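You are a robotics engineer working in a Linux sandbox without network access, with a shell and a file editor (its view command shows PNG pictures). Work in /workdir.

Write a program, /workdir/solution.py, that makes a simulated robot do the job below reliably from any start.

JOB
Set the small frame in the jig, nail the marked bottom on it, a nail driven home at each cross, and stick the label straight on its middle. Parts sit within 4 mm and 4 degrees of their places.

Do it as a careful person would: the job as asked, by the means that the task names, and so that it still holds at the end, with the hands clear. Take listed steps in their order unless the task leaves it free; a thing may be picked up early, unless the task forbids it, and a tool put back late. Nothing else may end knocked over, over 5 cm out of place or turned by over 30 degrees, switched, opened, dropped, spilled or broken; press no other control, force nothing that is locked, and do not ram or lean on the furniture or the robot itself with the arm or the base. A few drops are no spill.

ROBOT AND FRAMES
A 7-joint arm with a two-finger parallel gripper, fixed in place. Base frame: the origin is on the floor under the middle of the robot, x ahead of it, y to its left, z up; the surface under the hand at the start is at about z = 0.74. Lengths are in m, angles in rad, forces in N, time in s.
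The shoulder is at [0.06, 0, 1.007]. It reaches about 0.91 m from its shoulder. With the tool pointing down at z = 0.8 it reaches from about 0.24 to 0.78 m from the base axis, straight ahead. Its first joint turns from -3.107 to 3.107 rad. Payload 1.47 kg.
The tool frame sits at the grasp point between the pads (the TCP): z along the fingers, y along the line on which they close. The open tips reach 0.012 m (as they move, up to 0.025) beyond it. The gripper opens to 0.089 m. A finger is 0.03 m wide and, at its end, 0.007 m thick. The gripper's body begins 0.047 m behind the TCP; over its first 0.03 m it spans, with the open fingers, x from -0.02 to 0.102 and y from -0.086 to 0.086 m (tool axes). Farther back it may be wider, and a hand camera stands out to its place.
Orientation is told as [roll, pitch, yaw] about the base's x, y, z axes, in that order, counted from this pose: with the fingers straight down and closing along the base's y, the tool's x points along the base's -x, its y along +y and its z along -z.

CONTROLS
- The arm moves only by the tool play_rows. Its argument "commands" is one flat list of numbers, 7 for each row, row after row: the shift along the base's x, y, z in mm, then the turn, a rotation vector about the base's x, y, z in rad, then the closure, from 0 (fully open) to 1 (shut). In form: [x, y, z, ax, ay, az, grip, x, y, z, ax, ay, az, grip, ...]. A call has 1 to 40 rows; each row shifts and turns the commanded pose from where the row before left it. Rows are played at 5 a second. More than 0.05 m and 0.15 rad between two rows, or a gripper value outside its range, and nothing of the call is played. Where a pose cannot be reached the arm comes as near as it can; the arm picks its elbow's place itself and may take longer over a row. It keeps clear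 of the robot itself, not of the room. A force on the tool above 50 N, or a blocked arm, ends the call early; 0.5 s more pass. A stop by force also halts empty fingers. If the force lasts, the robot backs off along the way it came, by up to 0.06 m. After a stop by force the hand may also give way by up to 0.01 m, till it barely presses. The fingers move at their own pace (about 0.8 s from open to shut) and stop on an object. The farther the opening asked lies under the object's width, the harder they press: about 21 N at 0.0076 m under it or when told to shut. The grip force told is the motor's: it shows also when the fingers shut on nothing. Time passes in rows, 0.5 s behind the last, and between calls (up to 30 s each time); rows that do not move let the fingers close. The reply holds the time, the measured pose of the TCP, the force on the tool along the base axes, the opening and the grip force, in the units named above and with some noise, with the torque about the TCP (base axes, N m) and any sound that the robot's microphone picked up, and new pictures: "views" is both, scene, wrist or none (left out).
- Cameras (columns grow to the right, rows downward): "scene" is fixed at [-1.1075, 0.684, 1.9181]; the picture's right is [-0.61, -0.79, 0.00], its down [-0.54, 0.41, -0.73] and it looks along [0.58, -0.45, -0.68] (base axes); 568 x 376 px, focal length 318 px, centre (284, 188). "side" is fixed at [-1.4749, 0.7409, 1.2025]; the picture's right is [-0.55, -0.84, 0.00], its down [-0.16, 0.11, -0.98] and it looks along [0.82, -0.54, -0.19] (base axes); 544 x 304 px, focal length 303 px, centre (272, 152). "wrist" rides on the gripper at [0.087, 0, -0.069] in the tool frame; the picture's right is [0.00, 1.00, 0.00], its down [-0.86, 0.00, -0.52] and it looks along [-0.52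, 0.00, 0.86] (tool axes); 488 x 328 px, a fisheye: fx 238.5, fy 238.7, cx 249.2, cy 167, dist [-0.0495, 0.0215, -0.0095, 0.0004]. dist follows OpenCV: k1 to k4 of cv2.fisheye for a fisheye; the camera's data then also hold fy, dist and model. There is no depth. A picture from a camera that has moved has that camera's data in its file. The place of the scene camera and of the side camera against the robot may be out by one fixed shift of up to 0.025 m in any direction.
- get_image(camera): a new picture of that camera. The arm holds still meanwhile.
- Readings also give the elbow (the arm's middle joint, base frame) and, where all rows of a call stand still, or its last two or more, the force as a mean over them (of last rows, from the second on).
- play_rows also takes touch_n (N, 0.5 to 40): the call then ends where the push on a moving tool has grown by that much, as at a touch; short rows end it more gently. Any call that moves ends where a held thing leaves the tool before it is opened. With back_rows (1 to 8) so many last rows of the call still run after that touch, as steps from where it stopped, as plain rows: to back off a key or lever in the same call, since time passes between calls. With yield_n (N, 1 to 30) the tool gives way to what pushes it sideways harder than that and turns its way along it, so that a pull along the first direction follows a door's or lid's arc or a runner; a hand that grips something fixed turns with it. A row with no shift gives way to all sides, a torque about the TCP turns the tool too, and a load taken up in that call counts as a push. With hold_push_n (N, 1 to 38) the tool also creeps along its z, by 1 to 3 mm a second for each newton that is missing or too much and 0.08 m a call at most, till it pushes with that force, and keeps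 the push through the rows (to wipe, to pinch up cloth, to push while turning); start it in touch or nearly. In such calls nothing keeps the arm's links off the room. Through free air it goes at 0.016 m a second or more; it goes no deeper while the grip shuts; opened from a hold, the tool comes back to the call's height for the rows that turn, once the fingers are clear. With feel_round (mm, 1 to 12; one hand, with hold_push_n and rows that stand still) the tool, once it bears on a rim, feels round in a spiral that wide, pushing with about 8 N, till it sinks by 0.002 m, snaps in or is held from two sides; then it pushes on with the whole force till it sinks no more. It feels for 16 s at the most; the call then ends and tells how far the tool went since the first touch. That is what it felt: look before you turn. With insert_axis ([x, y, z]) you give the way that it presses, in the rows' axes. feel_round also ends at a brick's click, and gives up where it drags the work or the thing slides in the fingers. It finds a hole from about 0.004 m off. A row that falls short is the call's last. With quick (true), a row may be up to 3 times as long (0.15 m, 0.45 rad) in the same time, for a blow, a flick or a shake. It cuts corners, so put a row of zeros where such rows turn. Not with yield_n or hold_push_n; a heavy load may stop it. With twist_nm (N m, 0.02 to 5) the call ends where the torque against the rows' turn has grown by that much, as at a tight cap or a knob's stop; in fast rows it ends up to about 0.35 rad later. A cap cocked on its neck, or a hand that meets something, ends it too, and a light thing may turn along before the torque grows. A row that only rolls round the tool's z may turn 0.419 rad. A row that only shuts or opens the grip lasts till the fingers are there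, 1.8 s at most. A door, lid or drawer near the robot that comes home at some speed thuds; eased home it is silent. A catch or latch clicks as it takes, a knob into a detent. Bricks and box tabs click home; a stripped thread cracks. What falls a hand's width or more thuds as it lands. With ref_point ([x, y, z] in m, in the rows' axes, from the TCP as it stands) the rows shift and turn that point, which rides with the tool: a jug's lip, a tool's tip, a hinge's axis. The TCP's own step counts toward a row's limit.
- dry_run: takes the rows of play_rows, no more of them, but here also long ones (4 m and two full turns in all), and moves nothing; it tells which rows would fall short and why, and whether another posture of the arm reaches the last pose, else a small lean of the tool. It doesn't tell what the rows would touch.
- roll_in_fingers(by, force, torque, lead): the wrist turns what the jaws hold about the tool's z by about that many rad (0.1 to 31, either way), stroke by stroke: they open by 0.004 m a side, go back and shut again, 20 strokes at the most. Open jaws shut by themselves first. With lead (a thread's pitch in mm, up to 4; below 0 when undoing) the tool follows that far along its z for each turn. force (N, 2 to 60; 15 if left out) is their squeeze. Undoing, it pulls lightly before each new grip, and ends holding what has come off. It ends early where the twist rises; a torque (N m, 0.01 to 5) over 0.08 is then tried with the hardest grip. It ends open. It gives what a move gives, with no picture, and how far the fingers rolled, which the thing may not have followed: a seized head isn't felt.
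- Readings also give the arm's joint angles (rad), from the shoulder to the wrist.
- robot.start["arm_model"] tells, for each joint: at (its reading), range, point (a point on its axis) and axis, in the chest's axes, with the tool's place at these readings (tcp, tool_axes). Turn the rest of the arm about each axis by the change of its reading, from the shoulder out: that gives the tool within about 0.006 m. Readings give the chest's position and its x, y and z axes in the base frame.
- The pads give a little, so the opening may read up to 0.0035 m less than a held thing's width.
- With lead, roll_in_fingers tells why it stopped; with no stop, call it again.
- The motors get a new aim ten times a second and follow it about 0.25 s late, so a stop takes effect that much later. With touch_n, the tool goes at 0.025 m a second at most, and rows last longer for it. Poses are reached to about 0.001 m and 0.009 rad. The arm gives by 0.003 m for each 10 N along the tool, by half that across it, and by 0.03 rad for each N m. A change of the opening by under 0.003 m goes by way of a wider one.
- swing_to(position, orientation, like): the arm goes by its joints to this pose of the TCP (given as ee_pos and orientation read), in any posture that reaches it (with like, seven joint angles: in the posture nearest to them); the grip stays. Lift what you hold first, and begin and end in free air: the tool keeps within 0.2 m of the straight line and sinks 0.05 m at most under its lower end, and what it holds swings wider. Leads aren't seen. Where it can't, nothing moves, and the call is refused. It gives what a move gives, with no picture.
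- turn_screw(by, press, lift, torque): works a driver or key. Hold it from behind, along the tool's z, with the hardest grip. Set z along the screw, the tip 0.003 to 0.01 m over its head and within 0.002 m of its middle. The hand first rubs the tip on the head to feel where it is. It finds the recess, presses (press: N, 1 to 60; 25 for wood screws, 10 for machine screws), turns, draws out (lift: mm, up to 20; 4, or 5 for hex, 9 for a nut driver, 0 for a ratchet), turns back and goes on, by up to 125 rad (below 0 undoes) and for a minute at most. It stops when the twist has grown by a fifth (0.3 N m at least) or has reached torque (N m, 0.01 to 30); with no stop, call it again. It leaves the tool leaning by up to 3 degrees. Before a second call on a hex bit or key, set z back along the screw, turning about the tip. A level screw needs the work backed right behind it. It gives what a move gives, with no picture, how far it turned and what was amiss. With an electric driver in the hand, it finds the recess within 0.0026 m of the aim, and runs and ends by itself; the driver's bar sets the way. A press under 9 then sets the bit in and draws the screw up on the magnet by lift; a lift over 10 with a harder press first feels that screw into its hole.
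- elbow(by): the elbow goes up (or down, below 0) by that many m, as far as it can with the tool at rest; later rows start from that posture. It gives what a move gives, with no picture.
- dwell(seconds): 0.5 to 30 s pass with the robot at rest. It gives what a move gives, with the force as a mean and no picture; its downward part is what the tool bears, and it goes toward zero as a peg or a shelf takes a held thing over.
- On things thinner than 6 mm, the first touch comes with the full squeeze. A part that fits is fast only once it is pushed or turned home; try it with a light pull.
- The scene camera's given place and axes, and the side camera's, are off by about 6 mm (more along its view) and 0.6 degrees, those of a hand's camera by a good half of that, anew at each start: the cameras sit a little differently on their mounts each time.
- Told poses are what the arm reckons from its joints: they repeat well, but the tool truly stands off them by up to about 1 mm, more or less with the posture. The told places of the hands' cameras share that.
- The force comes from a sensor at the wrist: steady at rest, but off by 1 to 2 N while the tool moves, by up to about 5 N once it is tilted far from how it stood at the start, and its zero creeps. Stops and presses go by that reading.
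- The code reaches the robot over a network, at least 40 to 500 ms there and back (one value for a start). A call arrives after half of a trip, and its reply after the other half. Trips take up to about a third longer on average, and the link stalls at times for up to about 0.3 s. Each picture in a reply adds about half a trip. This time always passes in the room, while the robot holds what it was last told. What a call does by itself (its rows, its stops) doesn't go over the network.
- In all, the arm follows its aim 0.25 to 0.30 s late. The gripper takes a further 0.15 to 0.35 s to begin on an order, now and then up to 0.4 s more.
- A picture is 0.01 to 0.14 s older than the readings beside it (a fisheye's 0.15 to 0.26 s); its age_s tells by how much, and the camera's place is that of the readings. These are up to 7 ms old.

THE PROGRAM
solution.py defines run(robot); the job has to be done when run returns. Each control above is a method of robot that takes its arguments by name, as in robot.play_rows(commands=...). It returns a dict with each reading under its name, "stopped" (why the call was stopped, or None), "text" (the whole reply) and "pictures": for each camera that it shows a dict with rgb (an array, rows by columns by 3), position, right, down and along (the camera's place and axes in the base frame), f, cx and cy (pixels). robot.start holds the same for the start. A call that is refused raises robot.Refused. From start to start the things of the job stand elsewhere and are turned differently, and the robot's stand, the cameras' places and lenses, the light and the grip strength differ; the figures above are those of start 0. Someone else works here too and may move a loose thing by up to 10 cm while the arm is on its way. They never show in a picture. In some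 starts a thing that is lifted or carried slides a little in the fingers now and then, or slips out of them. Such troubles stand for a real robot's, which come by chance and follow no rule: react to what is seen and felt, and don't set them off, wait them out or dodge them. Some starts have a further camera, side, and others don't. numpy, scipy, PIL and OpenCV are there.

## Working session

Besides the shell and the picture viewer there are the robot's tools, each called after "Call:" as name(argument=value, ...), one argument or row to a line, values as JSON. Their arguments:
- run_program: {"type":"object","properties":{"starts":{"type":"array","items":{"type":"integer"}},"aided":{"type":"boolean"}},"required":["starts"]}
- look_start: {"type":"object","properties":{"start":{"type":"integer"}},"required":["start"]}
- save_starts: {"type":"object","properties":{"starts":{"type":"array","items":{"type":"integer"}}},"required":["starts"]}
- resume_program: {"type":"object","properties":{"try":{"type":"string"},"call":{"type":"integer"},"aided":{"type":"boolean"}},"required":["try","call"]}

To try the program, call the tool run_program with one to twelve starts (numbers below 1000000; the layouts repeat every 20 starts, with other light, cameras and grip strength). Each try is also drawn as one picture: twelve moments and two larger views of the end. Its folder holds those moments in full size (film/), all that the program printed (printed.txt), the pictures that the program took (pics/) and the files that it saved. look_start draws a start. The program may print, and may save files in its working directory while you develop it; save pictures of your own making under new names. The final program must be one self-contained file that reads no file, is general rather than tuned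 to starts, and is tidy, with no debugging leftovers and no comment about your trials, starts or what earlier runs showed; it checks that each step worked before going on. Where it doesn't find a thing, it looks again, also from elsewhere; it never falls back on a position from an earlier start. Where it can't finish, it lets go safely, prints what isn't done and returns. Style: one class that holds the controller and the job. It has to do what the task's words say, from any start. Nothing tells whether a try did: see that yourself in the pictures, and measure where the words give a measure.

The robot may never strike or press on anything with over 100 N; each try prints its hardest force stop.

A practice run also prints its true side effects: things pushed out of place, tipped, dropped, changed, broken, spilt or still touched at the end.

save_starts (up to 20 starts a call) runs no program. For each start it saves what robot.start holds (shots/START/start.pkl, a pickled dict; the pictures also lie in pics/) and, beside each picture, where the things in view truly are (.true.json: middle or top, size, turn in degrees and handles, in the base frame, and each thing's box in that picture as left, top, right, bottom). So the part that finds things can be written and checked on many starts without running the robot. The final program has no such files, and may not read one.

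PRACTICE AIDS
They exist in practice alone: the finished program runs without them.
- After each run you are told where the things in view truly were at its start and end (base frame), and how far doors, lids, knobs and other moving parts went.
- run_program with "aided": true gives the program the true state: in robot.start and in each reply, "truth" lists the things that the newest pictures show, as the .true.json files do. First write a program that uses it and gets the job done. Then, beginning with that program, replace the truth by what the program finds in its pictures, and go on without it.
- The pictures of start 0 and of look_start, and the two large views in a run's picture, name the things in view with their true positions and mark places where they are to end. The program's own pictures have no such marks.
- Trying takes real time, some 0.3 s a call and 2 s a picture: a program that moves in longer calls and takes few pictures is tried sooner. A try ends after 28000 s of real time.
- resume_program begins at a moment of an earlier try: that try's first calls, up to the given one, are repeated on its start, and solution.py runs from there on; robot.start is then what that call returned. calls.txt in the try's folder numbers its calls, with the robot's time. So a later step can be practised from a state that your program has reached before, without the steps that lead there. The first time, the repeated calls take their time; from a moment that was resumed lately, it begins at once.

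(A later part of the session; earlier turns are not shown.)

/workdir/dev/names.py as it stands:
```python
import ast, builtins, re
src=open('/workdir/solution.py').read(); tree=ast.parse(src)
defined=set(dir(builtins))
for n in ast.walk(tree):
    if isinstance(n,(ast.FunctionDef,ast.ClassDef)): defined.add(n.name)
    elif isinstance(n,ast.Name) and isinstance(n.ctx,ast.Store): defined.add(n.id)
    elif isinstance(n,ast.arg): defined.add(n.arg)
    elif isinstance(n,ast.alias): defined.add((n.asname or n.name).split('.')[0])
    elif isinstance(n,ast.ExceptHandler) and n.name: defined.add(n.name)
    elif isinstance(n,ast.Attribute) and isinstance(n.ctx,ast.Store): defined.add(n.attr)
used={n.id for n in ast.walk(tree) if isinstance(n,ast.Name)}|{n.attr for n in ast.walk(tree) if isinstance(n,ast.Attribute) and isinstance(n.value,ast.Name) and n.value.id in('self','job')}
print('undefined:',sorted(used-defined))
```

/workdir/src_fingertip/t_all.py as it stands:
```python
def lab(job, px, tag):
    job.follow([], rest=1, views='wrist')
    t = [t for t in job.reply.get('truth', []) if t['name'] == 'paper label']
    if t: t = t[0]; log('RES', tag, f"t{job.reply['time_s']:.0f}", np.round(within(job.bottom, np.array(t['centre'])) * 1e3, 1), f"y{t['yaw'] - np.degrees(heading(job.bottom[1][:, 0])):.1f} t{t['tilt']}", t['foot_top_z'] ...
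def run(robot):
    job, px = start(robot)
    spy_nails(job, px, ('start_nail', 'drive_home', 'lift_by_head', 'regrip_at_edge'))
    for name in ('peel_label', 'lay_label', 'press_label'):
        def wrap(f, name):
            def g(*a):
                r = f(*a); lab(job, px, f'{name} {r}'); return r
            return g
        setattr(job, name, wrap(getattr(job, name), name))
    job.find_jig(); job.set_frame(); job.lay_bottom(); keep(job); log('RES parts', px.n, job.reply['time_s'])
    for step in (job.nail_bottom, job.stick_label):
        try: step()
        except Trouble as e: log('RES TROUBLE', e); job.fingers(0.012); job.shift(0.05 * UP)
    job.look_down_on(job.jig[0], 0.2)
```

```bash
cd /workdir; ls; wc -l src/*; cat build.sh; cat src/proxy.py; cat src/t_all.py
```

```text
__pycache__
build.sh
dev
pics
runs
shots
solution.py
src
src_fingertip
start0
   86 src/a_head.py
  241 src/b_geom.py
  243 src/c_motion.py
  166 src/d_parts.py
  286 src/e_nails.py
  100 src/f_label.py
  106 src/proxy.py
   11 src/t_all.py
   17 src/t_collect.py
   22 src/t_drop.py
   19 src/t_dry.py
   24 src/t_ham.py
   17 src/t_label.py
   19 src/t_ladder.py
   18 src/t_ladder0.py
   36 src/t_lean.py
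   15 src/t_nails.py
    7 src/t_parts.py
   44 src/t_rec.py
   43 src/t_rec0.py
   41 src/t_seam.py
   40 src/t_seam0.py
   24 src/t_slip.py
   19 src/t_stand.py
    8 src/t_survey.py
    7 src/t_x.py
   27 src/z_run.py
 1686 total
# usage: build.sh [test file]
cd /workdir/src
if [ -z "$1" ]; then cat [a-h]_*.py z_run.py > ../solution.py; else cat [a-h]_*.py proxy.py $1 > ../solution.py; fi
python3 -m py_compile ../solution.py
python3 /workdir/dev/names.py


# ---- development only
import sys, pickle
np.set_printoptions(precision=4, suppress=True, linewidth=170)
LOG = []
def log(*a):
    LOG.append(' '.join(str(x) for x in a)); open('log.txt', 'w').write('\n'.join(LOG) + '\n')
LOW = {'follow','move','shift','rest','settle','travel','fingers','run','look','swing','look_at','look_down_on','<listcomp>','call','main','<module>','load','do','g','bear','press'}
class Proxy:
    def __init__(s, robot):
        s.r = robot; s.start = robot.start; s.Refused = robot.Refused; s.job = None; s.n = 0; s.last = ''
        if 'arm_model' not in s.start:
            s.start = dict(robot.dwell(seconds=0.5)); s.start['arm_model'] = pickle.load(open('/workdir/shots/0/start.pkl', 'rb'))['arm_model']
    def rel(s, p):
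        j = s.job.jig if s.job is not None and s.job.jig is not None else (np.zeros(3), np.eye(3))
        d = (np.array(p) - j[0] * [1, 1, 0]) @ j[1] * 1e3
        return f"({d[0]:.1f},{d[1]:.1f},{d[2]:.1f})", j
    def __getattr__(s, name):
        def call(**k):
            r = getattr(s.r, name)(**k); s.n += 1
            f = sys._getframe(1); who = []
            while f is not None and len(who) < 2:
                if f.f_code.co_name not in LOW and f.f_globals is globals(): who.append(f.f_code.co_name)
                f = f.f_back
            line = f"{s.n} {'<'.join(who)} "
            if 'ee_pos' in r:
                t, j = s.rel(r['ee_pos']); F = np.array(r.get('mean force', r['force'])) @ j[1]
                line += f"t{r['time_s']:.0f} T{t} F({F[0]:.1f},{F[1]:.1f},{F[2]:.1f}) w{r['gripper_width']*1e3:.1f} g{r['finger_force']:.0f}"
                if "press_on" in who: line += f" e{(r['ee_pos'][2] - s.job.aim[0][2]) * 1e3:.1f}"
                if name == 'swing_to' or r['stopped']: line += f" q{np.round(r['joint angles'],2)} {(r['stopped'] or '')[:130]}"
                if r.get('heard'): line += f" HEARD {r['heard']}"
                for t in r.get('truth', []):
                    if 'nail' in t['name'] and np.linalg.norm(np.array(t['centre']) - r['ee_pos']) < 0.07 and t['centre'][2] > 0.78: line += f" n{s.rel(t['centre'])[0]}t{t['tilt']}z{t['foot_top_z'][0]}"
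            else:
                line += name + ' ' + (r.get('text', '')[:300].replace('\n', '|') if name == 'dry_run' else '')
                for t in r.get('truth', []):
                    if any(n in t['name'] for n in SHOW) and not ('nail' in t['name'] and abs(t['centre'][2] - 0.774) < 0.002):
                        j = s.rel(t['centre']); line += f" | {t['name'].split()[-1]}{j[0]} y{t['yaw']-np.degrees(heading(j[1][1][:,0])):.0f} t{t['tilt']}"
            log(line)
            return r
        return call
SHOW = ['frame', 'bottom', 'nail', 'paper']
def pose_text(px, pose):
    t, j = px.rel(pose[0]); return f"{t} y{np.degrees(heading(pose[1][:,0])-heading(j[1][:,0])):.1f} t{np.degrees(np.arccos(min(1,pose[1][2,2]))):.1f}"
def spy(px):
    g = globals(); fit0, search0 = g['fit'], g['search']
    def fit1(views, part, *a, **k):
        r = fit0(views, part, *a, **k); log(f"   fit {part.name} {pose_text(px, r[0])} share {r[1]:.2f}", '' if r[2] is None else r[2] * 1e3); return r
    def search1(views, part, *a, **k):
        r = search0(views, part, *a, **k); log(f"   search {part.name}", r and pose_text(px, r)); return r
    g['fit'], g['search'] = fit1, search1
def start(robot):
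    px = Proxy(robot); px.job = TrayJob(px); spy(px); return px.job, px
def true_layout(job, robot):
    tr = {t['name']: t for t in robot.start['truth']}
    for t in robot.get_image(camera='scene')['truth']: tr[t['name']] = t
    b = tr['marked bottom']; R = turn(UP, np.radians(b['yaw']))
    job.jig = (np.r_[b['centre'][:2], 0.752] + R @ [0.2995, -0.0603, 0], R)
    return tr
def layout0(job):
    R = turn(UP, np.radians(-45)); job.jig = (np.array([0.154, 0.748, 0.752]) + R @ [0.2995, -0.0603, 0], R)
    job.closure = max(0, 1 - job.opening() / FULL_OPENING)
def true_nail(job, near, within_=0.03):
    ts = [t for t in job.reply.get('truth', []) if 'nail' in t['name'] and np.linalg.norm((np.array(t['centre']) - near)[:2]) < within_]
    return min(ts, key=lambda t: np.linalg.norm((np.array(t['centre']) - near)[:2])) if ts else None
def fine(job, p, tol=0.00025):
    job.move(p, rest=2)
    for k in range(12):
        e = p - job.tool()[0]
        if abs(e[2]) < tol and np.linalg.norm(e) < 0.0012: break
        job.shift(e * 0.8, rest=1)
    job.aim = (p, job.aim[1])
def keep(job):
    pickle.dump({k: v for k, v in vars(job).items() if k not in ('robot', 'reply') and not callable(v)} | {'joints': job.reply['joint angles']}, open('state.pkl', 'wb'))
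def restore(robot):
    import glob
    job, px = start(robot); here = job.tool()[0]
    for f in sorted(glob.glob('/workdir/runs/*/state.pkl'), reverse=True):
        s = pickle.load(open(f, 'rb'))
        if np.abs(np.array(s.pop('joints')) - robot.start['joint angles']).max() < 0.0015: vars(job).update(s); return job, px
    raise RuntimeError('no state')
def spy_nails(job, px, names):
    def spy_on(name):
        f = getattr(job, name)
        def g(*a):
            n0 = px.n; r = f(*a); job.follow([], rest=1, views='wrist'); tip = at(job.tool(), z=FINGERTIP); t = true_nail(job, tip, 0.03)
            log(f"RES {name} {px.n - n0} calls t{job.reply['time_s']:.0f} ->", r if r is None or isinstance(r, bool) else 'ok', f"w{job.opening()*1e3:.1f} g{job.reply['finger_force']:.0f}", t and f"{px.rel(t['centre'])[0]} t{t['tilt']} {t['foot_top_z']} hand{np.round(within(job.tool(), np.array(t['centre']))*1e3,1)}")
            return r
        setattr(job, name, g)
    for name in names: spy_on(name)
DEBUG = False
class TimeUp(Exception): pass
def capped(job, px, limit):
    f = job.follow
    def g(*a, **k):
        if job.reply['time_s'] > limit: raise TimeUp()
        return f(*a, **k)
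    job.follow = g
def spy_label(job, px):
    for name in ('peel_label', 'lay_label', 'press_label'):
        def wrap(f, name):
            def g(*a):
                r = f(*a); lab(job, px, f'{name} {r}'); return r
            return g
        setattr(job, name, wrap(getattr(job, name), name))
DEBUG = True
def run(robot):
    job, px = start(robot); capped(job, px, 1350); SHOW.append('hammer')
    spy_nails(job, px, ('start_nail', 'lift_by_head', 'regrip_at_edge')); spy_label(job, px)
    try:
        job.find_jig(); job.set_frame(); job.lay_bottom(); keep(job); log('RES parts', px.n, job.reply['time_s'])
        for step in (job.nail_bottom, job.stick_label):
            try: step(); log('RES DONE', step.__name__, px.n, job.reply['time_s'])
            except Trouble as e: log('RES TROUBLE', e); job.fingers(0.012); job.shift(0.05 * UP)
        job.look_down_on(job.jig[0], 0.2)
    except (Trouble, TimeUp) as e: log('RES TROUBLE', repr(e))
```

```bash
cd /workdir; cat src/a_head.py src/b_geom.py
```

```text
"""Nails the bottom of a small tray onto its frame in a jig, and labels it.

Lengths are in m, angles in rad, forces in N. A pose is a pair (position, axes), with the axes
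as the columns of a matrix. A part's x runs along its long side and its y away from the robot.
"""
from types import SimpleNamespace

import cv2
import numpy as np
from scipy.optimize import least_squares
from scipy.spatial.transform import Rotation

UP = np.array([0.0, 0.0, 1.0])
TOOL_DOWN = np.diag([-1.0, 1.0, -1.0])
FULL_OPENING = 0.0888
FINGERTIP = 0.0252                          # how far nearly shut fingers reach beyond the TCP
JOINT_STIFFNESS = np.array([1500, 1500, 1000, 1000, 1000, 800, 800])    # N m for each rad
TOOL_GIVE = np.array([0.00015, 0.00015, 0.0003])                        # m for each N, in its axes
PALM = 0.0475                               # how far the gripper's body lies behind the TCP
CAMERA_PLACE = np.array([0.087, 0.0, -0.069])
CAMERA_AXES = np.array([[0.0, 1.0, 0.0], [-0.856, 0.0, -0.517], [-0.517, 0.0, 0.856]]).T
WARM, BRIGHT, PALE = np.array([[1.0, 0.0, -1.0], [1 / 3, 1 / 3, 1 / 3], [1.0, 1 / 3, -1 / 3]])


def rim_marks(x, y, band):
    """Pairs of rectangles (x0, x1, y0, y1), just inside and just outside each side of a part."""
    ends = [((s * (x - band), s * x, -y, y), (s * x, s * (x + band), -y, y)) for s in (1, -1)]
    sides = [((-x, x, s * (y - band), s * y), (-x, x, s * y, s * (y + band))) for s in (1, -1)]
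    return ends + sides


POCKET = (0.1065, 0.062)                    # half the room between the jig's stops
STOP_HEIGHT = 0.0497
CROSSES = [(x, y) for x in (-0.082, 0.0, 0.082) for y in (0.0545, -0.0545)]
HOLES = [(x, y) for y in (0.02, -0.02) for x in (-0.042, 0.0, 0.042)]
NAIL_LENGTH = 0.0256
NAIL_RADIUS = 0.0012
HOLE_DEPTH = 0.009
NAIL_LEAN = -0.01
NAIL_FRICTION = 0.49
START_FORCE = 16.5
NAIL_SHEAR = 0.31
DRIVE_FORCE = 47
PEEL_DIP = 1.15
NAIL_SLANT = 0.3                            # between a held nail and the fingers

# Each part: its boxes (x0, x1, y0, y1, z0, z1) about the middle of its top, the height of that
# top over the bench, and marks: the first rectangle of each pair has more of its colour.
JIG = SimpleNamespace(
    name="jig", pitch=0.002, height=0.012, colour=WARM, contrast=0.08, marks=rim_marks(0.14, 0.095, 0.02),
    boxes=[(-0.14, 0.14, -0.0964, 0.0937, -0.012, 0),
           (-0.085, 0.085, 0.062, 0.082, 0, 0.0497), (-0.085, 0.085, -0.082, -0.062, 0, 0.0148),
           (0.1065, 0.1265, -0.0292, 0.0499, 0, 0.0497),
           (-0.1265, -0.1065, -0.0292, 0.0499, 0, 0.0497)])
FRAME = SimpleNamespace(
    name="frame", pitch=0.002, height=0.046, colour=PALE, contrast=0.12,
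    marks=rim_marks(0.1055, 0.061, 0.012)
    + [(wall, (-0.06, 0.06, -0.02, 0.02)) for wall, _ in rim_marks(0.1055, 0.061, 0.012)],
    boxes=[(-0.1055, 0.1055, 0.049, 0.061, -0.046, 0), (-0.1055, 0.1055, -0.061, -0.049, -0.046, 0),
           (0.0935, 0.1055, -0.049, 0.049, -0.046, 0), (-0.1055, -0.0935, -0.049, 0.049, -0.046, 0)])
BOTTOM = SimpleNamespace(
    name="bottom", pitch=0.002, height=0.051, colour=PALE, contrast=0.15,
    marks=rim_marks(0.105, 0.0605, 0.012)
    + [((-0.06, 0.06, -0.02, 0.02), beside) for _, beside in rim_marks(0.105, 0.0605, 0.012)],
    boxes=[(-0.105, 0.105, -0.0605, 0.0605, -0.006, 0)])
BLOCK = SimpleNamespace(
    name="nail block", pitch=0.002, height=0.030, colour=PALE, contrast=0.15,
    marks=rim_marks(0.06, 0.035, 0.016), boxes=[(-0.06, 0.06, -0.035, 0.035, -0.030, 0)])
LABEL = SimpleNamespace(
    name="label", pitch=0.002, height=0.0758, colour=BRIGHT, contrast=0.3,
    marks=rim_marks(0.035, 0.03, 0.012)
    + [((-0.03, 0.03, -0.025, 0.025), (-0.05, 0.05, 0.04, 0.1))],
    boxes=[(-0.035, 0.035, -0.03, 0.03, 0, 0)])
HAMMER = SimpleNamespace(
    name="hammer", pitch=0.002, height=0.048, colour=(WARM + PALE) / 2, contrast=0.1,
    marks=[((0.014, 0.13, -0.006, 0.006), (0.02, 0.13, 0.016 * s, 0.03 * s)) for s in (1, -1)]
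    + [(beside, (-0.01, 0.01, -0.008, 0.008))
       for beside in ((0.012, 0.03, -0.006, 0.006), (-0.04, -0.014, -0.008, 0.008))],
    boxes=[(-0.0115, 0.0115, -0.0115, 0.0115, -0.048, 0.012), (0, 0, -0.0115, 0.0115, 0.048, 0.048),
           (0.0115, 0.15, -0.0095, 0.0095, 0, 0)])
NAIL_MARKS = ([((x, x + 0.007, -0.00075, 0.00075), (x, x + 0.007, 0.002 * s, 0.004 * s))
               for x in (-0.0105, -0.0035, 0.0035) for s in (1, -1)]
              + [((0.004 * s, 0.012 * s, -0.002, 0.002), (0.014 * s, 0.02 * s, -0.002, 0.002))
                 for s in (1, -1)])
NAIL_ON_PALE = SimpleNamespace(pitch=0.0005, colour=-PALE, contrast=0.12, marks=NAIL_MARKS)
NAIL_ON_DARK = SimpleNamespace(pitch=0.0005, colour=-WARM, contrast=0.03, marks=NAIL_MARKS)


def turn(axis, angle=1.0):
    return Rotation.from_rotvec(np.asarray(axis) * angle).as_matrix()


def turn_between(start, end):
    return Rotation.from_matrix(end @ start.T).as_rotvec()


def heading(direction):
    return np.arctan2(direction[1], direction[0])


def level(yaw):
    """The level unit vector with this heading."""
    return np.array([np.cos(yaw), np.sin(yaw), 0.0])


def pointing_down(yaw, pitch=0.0):
    """Tool axes with the camera toward yaw and the fingers pitched from straight down that way."""
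    return turn(UP, yaw + np.pi) @ turn([0, 1, 0], pitch) @ TOOL_DOWN


def pointing_along(yaw, dip, camera_side):
    """Tool axes with one finger over the other, pointing toward yaw and dipping by dip."""
    z = np.cos(dip) * level(yaw) - np.sin(dip) * UP
    x = camera_side * level(yaw + np.pi / 2)
    return np.array([x, np.cross(z, x), z]).T


def at(pose, x=0.0, y=0.0, z=0.0):
    """The point with these coordinates in a pose."""
    return pose[0] + pose[1] @ [x, y, z]


def within(pose, point):
    """The coordinates of a point in a pose."""
    return (point - pose[0]) @ pose[1]


def combine(pose, local):
    """A pose that is given in another one."""
    return at(pose, *local[0]), pose[1] @ local[1]


def relative(pose, other):
    """The other pose as seen from the first."""
    return within(pose, other[0]), pose[1].T @ other[1]


def make_view(picture, opening, mount):
    """A wrist picture with its camera's model and a mask that leaves out the gripper."""
    left, _, right = np.linalg.svd(np.array([picture[k] for k in ("right", "down", "along")]).T)
    rgb = np.asarray(picture["rgb"], np.float32)
    view = SimpleNamespace(
        told=(np.array(picture["position"], float), left @ right), dist=np.array(picture["dist"]),
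        focal=np.array([picture["f"], picture["fy"]]),
        centre=np.array([picture["cx"], picture["cy"]]) - 0.5,
        image=cv2.GaussianBlur(np.log(rgb + 12), (0, 0), 0.6), pose=(CAMERA_PLACE, CAMERA_AXES))
    view.free = np.zeros(rgb.shape[:2], np.uint8)
    cv2.circle(view.free, tuple(int(c) for c in view.centre), int(0.97 * view.focal[0]), 1, -1)
    view.free[:2] = view.free[int(view.centre[1] + 0.52 * view.focal[1]):] = 0
    tip = 0.028 - 0.011 * (opening / FULL_OPENING) ** 2
    outline = [(-0.003, tip), (0.011, tip), (0.03, -0.015), (0.055, -0.05), (-0.008, -0.05)]
    for side in (1, -1):
        corners = [(x, side * (opening / 2 + y), z) for x in (-0.017, 0.017) for y, z in outline]
        cv2.fillConvexPoly(view.free, cv2.convexHull(project(view, corners).astype(np.int32)), 0)
    remount(view, mount)
    return view


def remount(view, mount):
    """Corrects the camera's told pose by a shift and a turn in its own axes."""
    view.pose = (at(view.told, *mount[:3]), view.told[1] @ turn(mount[3:]))


def project(view, points):
    local = within(view.pose, np.asarray(points))
    across = np.hypot(local[..., 0], local[..., 1]) + 1e-12
    angle = np.minimum(np.arctan2(across, local[..., 2]), 1.4)
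    radius = angle * np.polyval([*view.dist[::-1], 1], angle ** 2)
    return local[..., :2] * (radius / across)[..., None] * view.focal + view.centre


def pick(image, pixels, method=cv2.INTER_CUBIC):
    pixels = pixels.astype(np.float32)
    return cv2.remap(image, pixels[..., 0], pixels[..., 1], method)


def top_view(views, pose, reach, pitch):
    """The log colours on the plane of a pose, out to reach, and where any view shows them."""
    steps = np.arange(-round(reach / pitch), round(reach / pitch) + 1) * pitch
    points = pose[0] + steps[None, :, None] * pose[1][:, 0] + steps[:, None, None] * pose[1][:, 1]
    total = weights = 0
    for view in views:
        pixels = project(view, points)
        weight = pick(view.free, pixels, cv2.INTER_NEAREST) / np.linalg.norm(
            points - view.pose[0], axis=-1) ** 8
        total = total + pick(view.image, pixels) * weight[..., None]
        weights = weights + weight
    return (total / (weights[..., None] + 1e-12)).astype(np.float32), weights > 0, points


def candidates(views, part, centre, reach, facing, count=4):
    """The level poses within reach of centre, at its height, where a part's marks show best."""
    pitch = part.pitch * (2 if reach > 0.2 else 1)
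    margin = round(np.abs(part.marks).max() / pitch) + 4
    colours, seen, _ = top_view(views, (centre, np.eye(3)), reach + margin * pitch, pitch)
    layers = np.dstack([colours @ part.colour, seen]).astype(np.float32)
    size = len(seen)
    inner = size - 2 * margin
    steps = (np.arange(inner) - inner // 2) * pitch
    near = np.hypot(*np.meshgrid(steps, steps)) < reach
    peaks = []
    for yaw in facing + np.arange(-0.5, 0.5, 1 / 60) * np.pi:
        warp = cv2.getRotationMatrix2D((size // 2, size // 2), np.degrees(yaw), 1)
        sums = cv2.integral(cv2.warpAffine(layers, warp, (size, size)))

        def mean(rectangle):
            xs, ys = margin + np.sort(np.floor(np.reshape(rectangle, (2, 2)) / pitch + 1)).astype(int)
            corner = [sums[y:y + inner, x:x + inner] for y in ys for x in xs]
            value, count = np.moveaxis(corner[0] - corner[1] - corner[2] + corner[3], -1, 0)
            return np.where(count > 0.5 * np.ptp(xs) * np.ptp(ys), value / (count + 1e-6), np.nan)

        contrasts = np.array([mean(more) - mean(less) for more, less in part.marks])
        score = near * np.nan_to_num(np.minimum(contrasts, 2 * contrasts.min(0)).mean(0))
        highest = (score > part.contrast) & (score == cv2.dilate(score, np.ones((15, 15))))
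        peaks += [(score[row, column], centre + turn(UP, yaw) @ [steps[column], steps[row], 0], yaw)
                  for row, column in np.argwhere(highest)]
    poses = []
    for _, position, yaw in sorted(peaks, key=lambda peak: -peak[0]):
        if len(poses) < count and all(np.linalg.norm(position - pose[0]) > 25 * part.pitch for pose in poses):
            poses.append((position, turn(UP, yaw)))
    return poses


def edge_points(boxes):
    """Points along all edges of the boxes, and the direction of the edge at each."""
    points, directions = [], []
    for box in np.reshape(boxes, (-1, 3, 2)):
        for axis in range(3):
            count = int((box[axis, 1] - box[axis, 0]) / 0.003)
            spans = [np.unique(span) for span in box]
            spans[axis] = np.linspace(*box[axis], count + 2)[1:-1]
            points.append(np.stack(np.meshgrid(*spans), -1).reshape(-1, 3))
            directions.append(np.tile(np.eye(3)[axis], (len(points[-1]), 1)))
    return np.vstack(points), np.vstack(directions)


def in_sight(points, eye, boxes):
    rays = eye - points + 1e-9
    clear = np.ones(len(points), bool)
    for box in np.reshape(boxes, (-1, 3, 2)):
        if np.ptp(box, axis=1).min() > 0:
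            low, high = (box[:, 0] + 2e-4 - points) / rays, (box[:, 1] - 2e-4 - points) / rays
            clear &= np.maximum(np.minimum(low, high).max(1), 0) >= np.maximum(low, high).min(1)
    return clear


def find_edges(view, points, directions, reach):
    """For each model point: the pixel of the nearest strong edge, its normal and its strength."""
    pixels = project(view, points)
    along = project(view, points + 0.001 * directions) - pixels
    length = np.linalg.norm(along, axis=1)
    along /= length[:, None] + 1e-9
    normal = along[:, ::-1] * [1, -1]
    steps = np.arange(-reach - 0.5, reach + 0.51, 0.25)
    lines = pixels[:, None] + normal[:, None] * steps[None, :, None]
    profile = sum(pick(view.image, lines + k * along[:, None]) for k in (-1, 0, 1)) / 3
    slope, steps = np.linalg.norm(profile[:, 4:] - profile[:, :-4], axis=2), steps[2:-2]
    peak = np.argmax(slope * np.exp(-0.5 * (steps / reach) ** 2), axis=1)
    inside = np.clip(peak, 1, len(steps) - 2)
    before, top, after = (slope[np.arange(len(peak)), inside + k] for k in (-1, 0, 1))
    fraction = np.clip(0.5 * (before - after) / np.minimum(before + after - 2 * top, -1e-6), -1, 1)
    usable = pick(view.free, lines, cv2.INTER_NEAREST).all(1) & (length > 0.25)
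    edge = pixels + normal * (steps[inside] + 0.25 * fraction)[:, None]
    return edge, normal, np.where(peak == inside, top, 0), usable


def fit(views, part, pose, freedoms="xyw", reaches=(8, 5, 3, 2, 1.5), mount=None):
    """Fits a part's edges to the pictures. Freedoms: shifts x, y, z and turns u, v, w about them.

    Returns the pose, the share of the edges in sight that agree with it, and the camera's mount,
    which is fitted as well if one is given.
    """
    points, directions = edge_points(part.boxes)
    chosen = ["xyzuvw".index(freedom) for freedom in freedoms]

    def place(values):
        change = np.zeros(6)
        change[chosen] = values[:len(chosen)]
        if mount is not None:
            for view in views:
                remount(view, mount + values[len(chosen):])
        return at(pose, *change[:3]), pose[1] @ turn(change[3:])

    def misses(values):
        position, axes = place(values)
        return np.concatenate([
            ((project(view, position + model @ axes.T) - edge) * normal).sum(1)
            for view, model, edge, normal, _ in found])

    values = np.zeros(len(chosen) + (0 if mount is None else 6))
    for reach in reaches:
        position, axes = place(values)
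        found, expected = [], 0
        for view in views:
            edge, normal, strength, usable = find_edges(
                view, position + points @ axes.T, directions @ axes.T, reach)
            usable &= in_sight(points, within((position, axes), view.pose[0]), part.boxes)
            kept = usable & (strength > 0.05)
            found.append((view, points[kept], edge[kept], normal[kept], strength[kept]))
            expected += usable.sum()
        weights = np.minimum(np.concatenate([entry[-1] for entry in found]) / 0.25, 1)
        if len(weights) < 20:
            return pose, 0.0, mount
        values = least_squares(lambda v: np.r_[misses(v) * weights, 10 * v], values, loss="cauchy",
                               f_scale=0.2 * reach, x_scale=0.001, max_nfev=15).x
    share = (np.abs(misses(values)) < 0.8).sum() / expected
    return place(values), share, None if mount is None else mount + values[len(chosen):]


def search(views, part, centre, reach, facing, freedoms="xyw", least=0.45):
    """The pose of a part near centre, if at least that share of its edges bears it out."""
    fits = [fit(views, part, pose, freedoms) for pose in candidates(views, part, centre, reach, facing)]
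    pose, share, _ = max(fits, key=lambda found: found[1], default=(None, 0, None))
    return pose if share >= least else None


def lying_nail(views, model, near):
    """The pose of a nail that each view shows near a point, x toward its wider end, or None."""
    found = [candidates(some, model, near, 0.015, 0) for some in (views, views[:1], views[1:])]
    if not all(found) or any(abs(within(found[0][0], poses[0][0])[1]) > 0.002 for poses in found):
        return None
    nail = found[0][0]
    marks = top_view(views, nail, 0.02, 0.0005)[0] @ model.colour
    line, beside = (marks[rows].mean(0) - np.median(marks) for rows in ([39, 40, 41], [36, 37, 43, 44]))
    shift = np.argmax(np.convolve(line - 0.5 * np.median(line[25:55]), np.ones(49), "valid"))
    wider = beside[shift + 43:shift + 49].mean() > beside[shift:shift + 6].mean()
    return at(nail, (shift - (17.5 if wider else 14.5)) * 0.0005), nail[1] @ turn(UP, 0 if wider else np.pi)
```

```bash
cd /workdir; cat src/c_motion.py src/d_parts.py
```

```text
class Trouble(Exception):
    """A step of the job could not be done."""


class TrayJob:
    """The arm's controller and the steps of the job."""

    def __init__(self, robot):
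        self.robot = robot
        self.reply = robot.start
        self.model = {key: np.array(value) for key, value in robot.start["arm_model"].items()}
        self.chest = np.array(robot.start["chest position"])
        self.shoulder = self.chest + self.model["point"][0]
        self.aim = self.tool()
        self.closure = 0.0
        self.mount = np.zeros(6)
        self.bench = 0.74
        self.jig = self.bottom = self.block = None
        self.overview = []
        self.nails = {}
        self.unloaded = np.zeros(3)

    # Readings and moves

    def tool(self):
        axes = Rotation.from_euler("xyz", self.reply["orientation"]).as_matrix() @ TOOL_DOWN
        return np.array(self.reply["ee_pos"]), axes

    def force(self):
        return np.array(self.reply.get("mean force", self.reply["force"]))

    def opening(self):
        return self.reply["gripper_width"]

    def outward(self, point):
        """The heading from the shoulder to a point."""
        return heading(point - self.shoulder)

    def rows(self, poses, step):
        """The rows that lead from the commanded pose through these poses."""
        rows, (position, axes) = [], self.aim
        for pose in poses:
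            shift, rotation = pose[0] - position, turn_between(axes, pose[1])
            count = int(max(np.linalg.norm(shift) / step, np.linalg.norm(rotation) / 0.14)) + 1
            rows += [[*(1000 * shift / count), *(rotation / count), self.closure]] * count
            position, axes = pose
        return rows

    def follow(self, poses, step=0.045, rest=0, **options):
        """Moves through poses, then rests for some rows. Tells whether nothing stopped it."""
        rows = self.rows(poses, step) + [[0, 0, 0, 0, 0, 0, self.closure]] * rest
        for first in range(0, len(rows), 40):
            commands = [float(value) for row in rows[first:first + 40] for value in row]
            self.reply = self.robot.play_rows(commands=commands, **options)
            if self.reply["stopped"]:
                self.aim = self.tool()
                return False
        self.aim = poses[-1] if poses else self.aim
        return True

    def move(self, position, axes=None, **options):
        return self.follow([(position, self.aim[1] if axes is None else axes)], **options)

    def shift(self, by, **options):
        return self.move(self.aim[0] + by, **options)

    def rest(self, rows=3):
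        self.follow([], rest=rows)

    def settle(self, position, axes=None, step=0.02):
        """Moves to a pose in free air and takes out what the arm is left off by."""
        axes = self.aim[1] if axes is None else axes
        self.move(position, axes, step=step, rest=2)
        if (np.linalg.norm(self.tool()[0] - position) > 0.0012
                or np.linalg.norm(turn_between(self.tool()[1], axes)) > 0.012):
            self.aim = self.tool()
            self.move(position, axes, rest=2)
        if np.linalg.norm(self.tool()[0] - position) > 0.004:
            raise Trouble("the arm does not reach where it has to go")

    def travel(self, position, axes=None, height=0.15):
        """Goes up to a height over the bench, across, and down. The camera never turns inward."""
        axes = self.aim[1] if axes is None else axes
        self.aim = self.tool()
        here = self.aim[0]
        top = max(self.bench + height, min(here[2], position[2]))
        start, end = (np.r_[point[:2], max(point[2], top)] for point in (here, position))
        way = [(start, self.aim[1]), (end, axes), (position, axes)]
        if np.linalg.norm(turn_between(self.aim[1], axes)) > 2:
            way.insert(1, ((start + end) / 2, pointing_down(self.outward(end))))
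        return self.follow(way, rest=2)

    def fingers(self, opening):
        """Sets the opening, and waits until the fingers are there or press on something."""
        self.closure = 1 - opening / FULL_OPENING
        self.rest(1)
        for _ in range(5):
            before = self.opening()
            self.rest(2)
            steady = abs(self.opening() - before) < 0.0006
            if steady and (abs(self.opening() - opening) < 0.002 or self.reply["finger_force"] > 12):
                return

    def touch(self, by, force=1.5, step=0.001):
        """Moves slowly by this much at most. Tells whether the tool met something on the way."""
        met = not self.shift(by, step=step, touch_n=force)
        self.rest(2)
        return met

    def push(self):
        """The force on the tool, less what it read in free air."""
        return self.force() - self.unloaded

    def bear(self, more, shift=0.0, **options):
        """Changes the work's push on the tool by this force, allowing for how the arm gives."""
        (_, axes), jacobian = self.kinematics(np.array(self.reply["joint angles"]))
        give = jacobian @ (more @ jacobian[:3] / JOINT_STIFFNESS)
        position = self.aim[0] + shift - give[:3] - axes @ (TOOL_GIVE * (more @ axes))
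        return self.move(position, turn(-give[3:]) @ self.aim[1], step=0.006, rest=2, **options)

    def feel_height(self, point, axes):
        """The height of the surface near a point, felt with the shut fingertips."""
        self.travel(point + (FINGERTIP + 0.007) * UP, axes, height=0.1)
        if not self.touch(-0.014 * UP):
            raise Trouble("a surface is not where it was seen")
        height = self.tool()[0][2] - FINGERTIP
        self.shift(0.02 * UP)
        return height

    # Postures

    def kinematics(self, joints):
        """The tool's pose at these joint angles, and how it shifts and turns with each of them."""
        model = self.model
        origin, axes, pivots, hinges = self.chest, np.eye(3), [], []
        for point, axis, angle in zip(model["point"], model["axis"], joints - model["at"]):
            pivots.append(origin + axes @ point)
            hinges.append(axes @ axis)
            axes = axes @ turn(axis, angle)
            origin = pivots[-1] - axes @ point
        tcp = origin + axes @ model["tcp"]
        jacobian = np.hstack([np.cross(hinges, tcp - pivots), hinges]).T
        return (tcp, axes @ model["tool_axes"].T), jacobian

    def joints_for(self, pose, joints):
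        """The joint angles, starting from the given ones, that come nearest to a pose."""
        weights = np.repeat([1, 0.3], 3)
        for _ in range(40):
            (tcp, axes), jacobian = self.kinematics(joints)
            error = weights * np.r_[pose[0] - tcp, turn_between(axes, pose[1])]
            if np.linalg.norm(error) < 0.001:
                break
            jacobian = weights[:, None] * jacobian
            change = jacobian.T @ np.linalg.solve(jacobian @ jacobian.T + 1e-4 * np.eye(6), error)
            change /= max(1, np.abs(change).max() / 0.3)
            joints = np.clip(joints + change, *self.model["range"].T)
        return joints

    def swing(self, pose, joints):
        angles = Rotation.from_matrix(pose[1] @ TOOL_DOWN).as_euler("xyz")
        self.reply = self.robot.swing_to(position=pose[0].tolist(), orientation=angles.tolist(),
                                         like=joints.tolist())
        self.aim = self.tool()

    def stand_upright(self, yaw):
        """Swings, high over the bench, to the posture for working from above toward yaw."""
        self.move(np.r_[self.aim[0][:2], max(self.aim[0][2], self.bench + 0.2)])
        position = np.r_[(self.shoulder + 0.45 * level(yaw))[:2], self.bench + 0.3]
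        pose = (position, pointing_down(yaw))
        self.swing(pose, self.joints_for(pose, np.array([yaw, 0, 0, 1.9, 0, 1.2, 0])))

    # Looking

    def look(self):
        picture = self.robot.get_image(camera="wrist")["pictures"]["wrist"]
        return make_view(picture, self.opening(), self.mount)

    def look_at(self, point, distance, yaw, pitch):
        """A picture with the point a little above its middle, clear of the fingers."""
        axes = pointing_down(yaw, pitch)
        self.travel(point - axes @ (CAMERA_AXES @ [0, -0.25 * distance, distance] + CAMERA_PLACE), axes)
        return self.look()

    def look_down_on(self, point, distance=0.38):
        pitch = np.clip(2.5 * (np.linalg.norm((point - self.shoulder)[:2]) - 0.47), 0.1, 0.7)
        return self.look_at(point, distance, self.outward(point), pitch)

    def survey(self):
        """Pictures of the bench on both sides of the jig."""
        return [self.look_down_on(at(self.jig, x, y))
                for x, y in ((0.3, 0.03), (0, -0.03), (-0.28, -0.06))]

    def find_jig(self):
        """Finds the jig, and from views of it the bench's height and how the camera is mounted."""
        ahead = self.outward(self.aim[0])
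        self.stand_upright(ahead)
        self.fingers(0)
        for yaw in ahead + np.array([0, 0.5, -0.5, -1.0, 1.0, 1.5, -1.5]):
            centre = np.r_[(self.shoulder + 0.5 * level(yaw))[:2], self.bench + JIG.height]
            self.jig = search([self.look_down_on(centre)], JIG, centre, 0.3, yaw - np.pi / 2, "xyzw", 0.55)
            if self.jig is None:
                continue
            away = heading(self.jig[1][:, 1])
            views = [self.look_at(at(self.jig, x, 0, 0.02), 0.27, away + side, pitch)
                     for x, side, pitch in ((0, 0, 0.45), (0.1, -1.0, 0.2), (0, -1.9, -0.2),
                                            (0, 0, -0.1), (0, 1.9, -0.2), (-0.1, 1.0, 0.2))]
            self.overview = self.survey()
            pose, share, mount = fit(views + self.overview, JIG, self.jig, "xyzw",
                                     (10, 8, 6, 4, 3, 2, 1.5), self.mount)
            if share > 0.6:
                self.jig, self.mount, self.bench = pose, mount, pose[0][2] - JIG.height
                return
        raise Trouble("the jig was not found")

    def spot(self, views, part, near, reach, raised=0.0):
        """The level pose of a part that the views show near a point, or None."""
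        centre = np.r_[near[:2], self.bench + part.height + raised]
        return search(views, part, centre, reach, heading(self.jig[1][:, 0]), "xyzw")

    def still_lies(self, part, pose):
        """Whether a look from where the hand stands shows a part at this pose."""
        seen, share, _ = fit([self.look()], part, pose)
        return share > 0.55 and np.linalg.norm((seen[0] - pose[0])[:2]) < 0.004

    def locate(self, part, near=None, raised=0.0):
        """Looks at a part from two sides, and searches the bench if it is not where expected."""
        for attempt in range(3):
            if near is None or attempt:
                if attempt:
                    self.overview = self.survey()
                rough = self.spot(self.overview, part, self.jig[0], 0.55)
                if rough is None:
                    continue
                near, raised = rough[0], 0.0
            target = np.r_[near[:2], self.bench + part.height + raised]
            across = level(self.outward(near) + np.pi / 2)
            views = [self.look_down_on(target + side * across, 0.22) for side in (0.06, -0.06)]
            pose = self.spot(views, part, near, 0.11, raised)
            if pose is not None:
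                return fit(views, part, pose, "xyzuvw", (3, 2, 1.5))[0]
        raise Trouble(f"the {part.name} was not found")

    # The frame

    def is_seated(self, pose, height):
        """Whether a part lies square and level in the jig, with its top this high over the plate."""
        position, axes = relative(self.jig, pose)
        return (np.all(np.abs(position - [0, 0, height]) < [0.0025, 0.003, 0.003])
                and np.linalg.norm(turn_between(np.eye(3), axes)) < 0.025)

    def set_frame(self):
        frame = self.locate(FRAME)
        for _ in range(5):
            held = self.take_frame(frame)
            if held is not None:
                self.lower_frame(held)
            self.fingers(0.03)
            self.shift(0.07 * UP)
            self.fingers(0)
            frame = (self.locate(FRAME, frame[0]) if held is None
                     else self.locate(FRAME, self.jig[0], JIG.height))
            if self.is_seated(frame, FRAME.height):
                return
        raise Trouble("the frame does not sit in the jig")

    def take_frame(self, frame):
        """Lifts the frame by its near wall. Returns the tool's pose in the frame's, or None."""
        hold = (np.array([0, -0.055, FINGERTIP - 0.025]), pointing_down(0))
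        self.fingers(0.04)
        position, axes = combine(frame, hold)
        self.travel(position + 0.05 * UP, axes)
        if not self.still_lies(FRAME, frame):
            return None
        if not self.move(position, step=0.005, touch_n=4, rest=2):
            return None
        self.fingers(0)
        if not 0.008 < self.opening() < 0.016:
            return None
        grip = relative(self.tool(), frame)
        self.move(np.r_[self.aim[0][:2], self.jig[0][2] + STOP_HEIGHT + 0.06], step=0.02)
        self.move(*self.carrying((at(self.jig, 0, -0.006, STOP_HEIGHT + 0.066), self.jig[1]), grip),
                  step=0.025, rest=3)
        if self.opening() < 0.008:
            return None
        view = self.look()
        fits = [fit([view], FRAME, combine(self.tool(), (grip[0] + [0, 0, slid], grip[1])), "xyzuvw",
                    (12, 8, 5, 3, 2, 1.5)) for slid in (0, 0.006, 0.012, 0.018)]
        return relative(self.tool(), max(fits, key=lambda found: found[1])[0])

    @staticmethod
    def carrying(pose, grip):
        """The tool's pose that gives a held part this pose."""
        axes = pose[1] @ grip[1].T
        return pose[0] - axes @ grip[0], axes

    def lower_frame(self, grip):
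        """Dips one end between the stops, feels for the stop there, levels and lowers the frame."""
        along, away, _ = self.jig[1].T
        corner = np.array([FRAME.boxes[0][1], 0, -FRAME.height])
        grip = (at(grip, *corner), grip[1])
        start = at(self.jig, POCKET[0] - 0.005, -0.006, STOP_HEIGHT)
        tilted = self.jig[1] @ turn([0, 1, 0], 0.07)
        self.settle(*self.carrying((start + 0.008 * UP, tilted), grip))
        self.touch(-0.014 * UP, 3, 0.002)
        self.touch(0.009 * along, 1.5, 0.0005)
        corner = combine(self.tool(), grip)[0] - 0.001 * along
        self.aim = self.tool()
        self.move(*self.carrying((corner, self.jig[1]), grip), step=0.002)
        self.touch(-0.02 * UP, 4, 0.003)
        self.touch(0.012 * away, 3)
        self.shift(-0.001 * away)
        self.touch(-0.032 * UP, 5, 0.002)

    # The bottom

    def lay_bottom(self):
        bottom = self.locate(BOTTOM)
        for _ in range(3):
            laid = self.carry_bottom(bottom)
            self.stand_upright(self.outward(self.aim[0]))
            self.fingers(0)
            bottom = (self.locate(BOTTOM, self.jig[0], 0.013) if laid
                      else self.locate(BOTTOM, bottom[0]))
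            if np.linalg.norm(within(self.jig, bottom[0])[:2]) < 0.05:
                return self.square_bottom(bottom)
        raise Trouble("the bottom could not be brought to the jig")

    def carry_bottom(self, bottom):
        """Takes the bottom by its near edge and lets it down on the frame, far edge first."""
        width, thickness, depth = 2 * BOTTOM.boxes[0][3], -BOTTOM.boxes[0][4], 0.025

        def holding(edge, yaw, dip):
            axes = pointing_along(yaw, dip, 1)
            return edge + (depth - FINGERTIP) * axes[:, 2], axes

        yaw = heading(bottom[1][:, 1])
        joints = np.array([self.outward(bottom[0]) + 0.2, 0.1, 0.2, 2.1, -1.5, 0.8, 0.45])
        self.stand_upright(self.outward(bottom[0]))
        self.swing((at(bottom, 0, -0.13, 0.21), pointing_along(yaw, 0.5, 1)), joints)
        self.fingers(0.022)
        edge = at(bottom, 0, -width / 2, -thickness / 2)
        position, axes = holding(edge + 0.004 * UP, yaw, 0.3)
        self.move(position - 0.045 * level(yaw) + 0.08 * UP, axes, rest=2)
        if not self.still_lies(BOTTOM, bottom):
            return False
        self.settle(position - 0.045 * level(yaw))
        if self.move(position, step=0.005, touch_n=3):
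            self.move(*holding(edge + width * np.sin(0.13) * UP, yaw, 0.13), step=0.003)
            self.fingers(0)
        if not 0.003 < self.opening() < 0.01:
            self.fingers(0.022)
            self.move(position - 0.045 * level(yaw), step=0.01)
            self.shift(0.12 * UP)
            return False

        yaw, dip = heading(self.jig[1][:, 1]), 0.7
        rim = at(self.jig, 0, POCKET[1] - 0.024, FRAME.height)
        slope = pointing_along(yaw, dip, 1)
        near = rim - width * slope[:, 2] + thickness / 2 * np.cross(slope[:, 2], slope[:, 0]) * -1
        self.shift(0.05 * UP, step=0.01)
        self.move(*holding(np.r_[self.aim[0][:2], near[2] + 0.035], yaw, dip), step=0.02)
        self.move(*holding(near + 0.03 * UP, yaw, dip), step=0.025, rest=2)
        if self.opening() < 0.003:
            return False
        self.touch(-0.04 * UP, 1.5, 0.002)
        self.let_down(rim, yaw, dip, width, depth)
        return True

    def let_down(self, rim, yaw, dip, width, depth):
        """With the far edge on the rim, lowers the near edge on the lower finger and draws it out."""
        axes = pointing_along(yaw, dip, 1)
        under = -np.sin(dip) * level(yaw) - np.cos(dip) * UP
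        start = self.tool()[0]
        self.aim = self.tool()

        def near_edge(angle):
            return width * (np.sin(angle) * UP - np.cos(angle) * level(yaw))

        opening = 0.034
        self.fingers(opening)
        base = start - near_edge(dip) - (opening - 0.006) / 2 * under
        self.follow([(base + near_edge(angle), axes) for angle in np.linspace(dip - 0.12, -0.03, 8)],
                    step=0.004)
        self.shift(-0.035 * level(yaw), step=0.005)
        self.shift(0.1 * UP)

    def square_bottom(self, bottom):
        """Pushes the bottom off an end stop and against the far stop, and feels that it lies flat."""
        along, away, _ = self.jig[1].T
        axes = pointing_down(heading(away))
        top = FRAME.height - BOTTOM.boxes[0][4]
        for _ in range(4):
            x, y, _ = within(self.jig, bottom[0])
            if abs(x) > 0.002:
                side = np.sign(x)
                self.travel(at(self.jig, x + side * 0.125, y, STOP_HEIGHT + 0.0015 + FINGERTIP), axes, 0.11)
                self.touch(-side * along * (abs(x) + 0.0125), 6, 0.002)
                self.shift(0.003 * side * along + 0.02 * UP)
            self.travel(at(self.jig, 0, y - 0.088, top - 0.008 + FINGERTIP), axes, 0.11)
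            self.touch((0.02 - y) * away, 5, 0.002)
            self.shift(-0.005 * away)
            heights = [self.feel_height(at(self.jig, x, 0, top), axes) for x in (-0.08, 0.08)]
            bottom = self.locate(BOTTOM, self.jig[0], 0.013)
            if self.is_seated(bottom, top) and np.ptp(heights) < 0.0018:
                self.bottom = (np.r_[bottom[0][:2], np.mean(heights)], turn(UP, heading(bottom[1][:, 0])))
                return
        raise Trouble("the bottom does not lie square on the frame")
```

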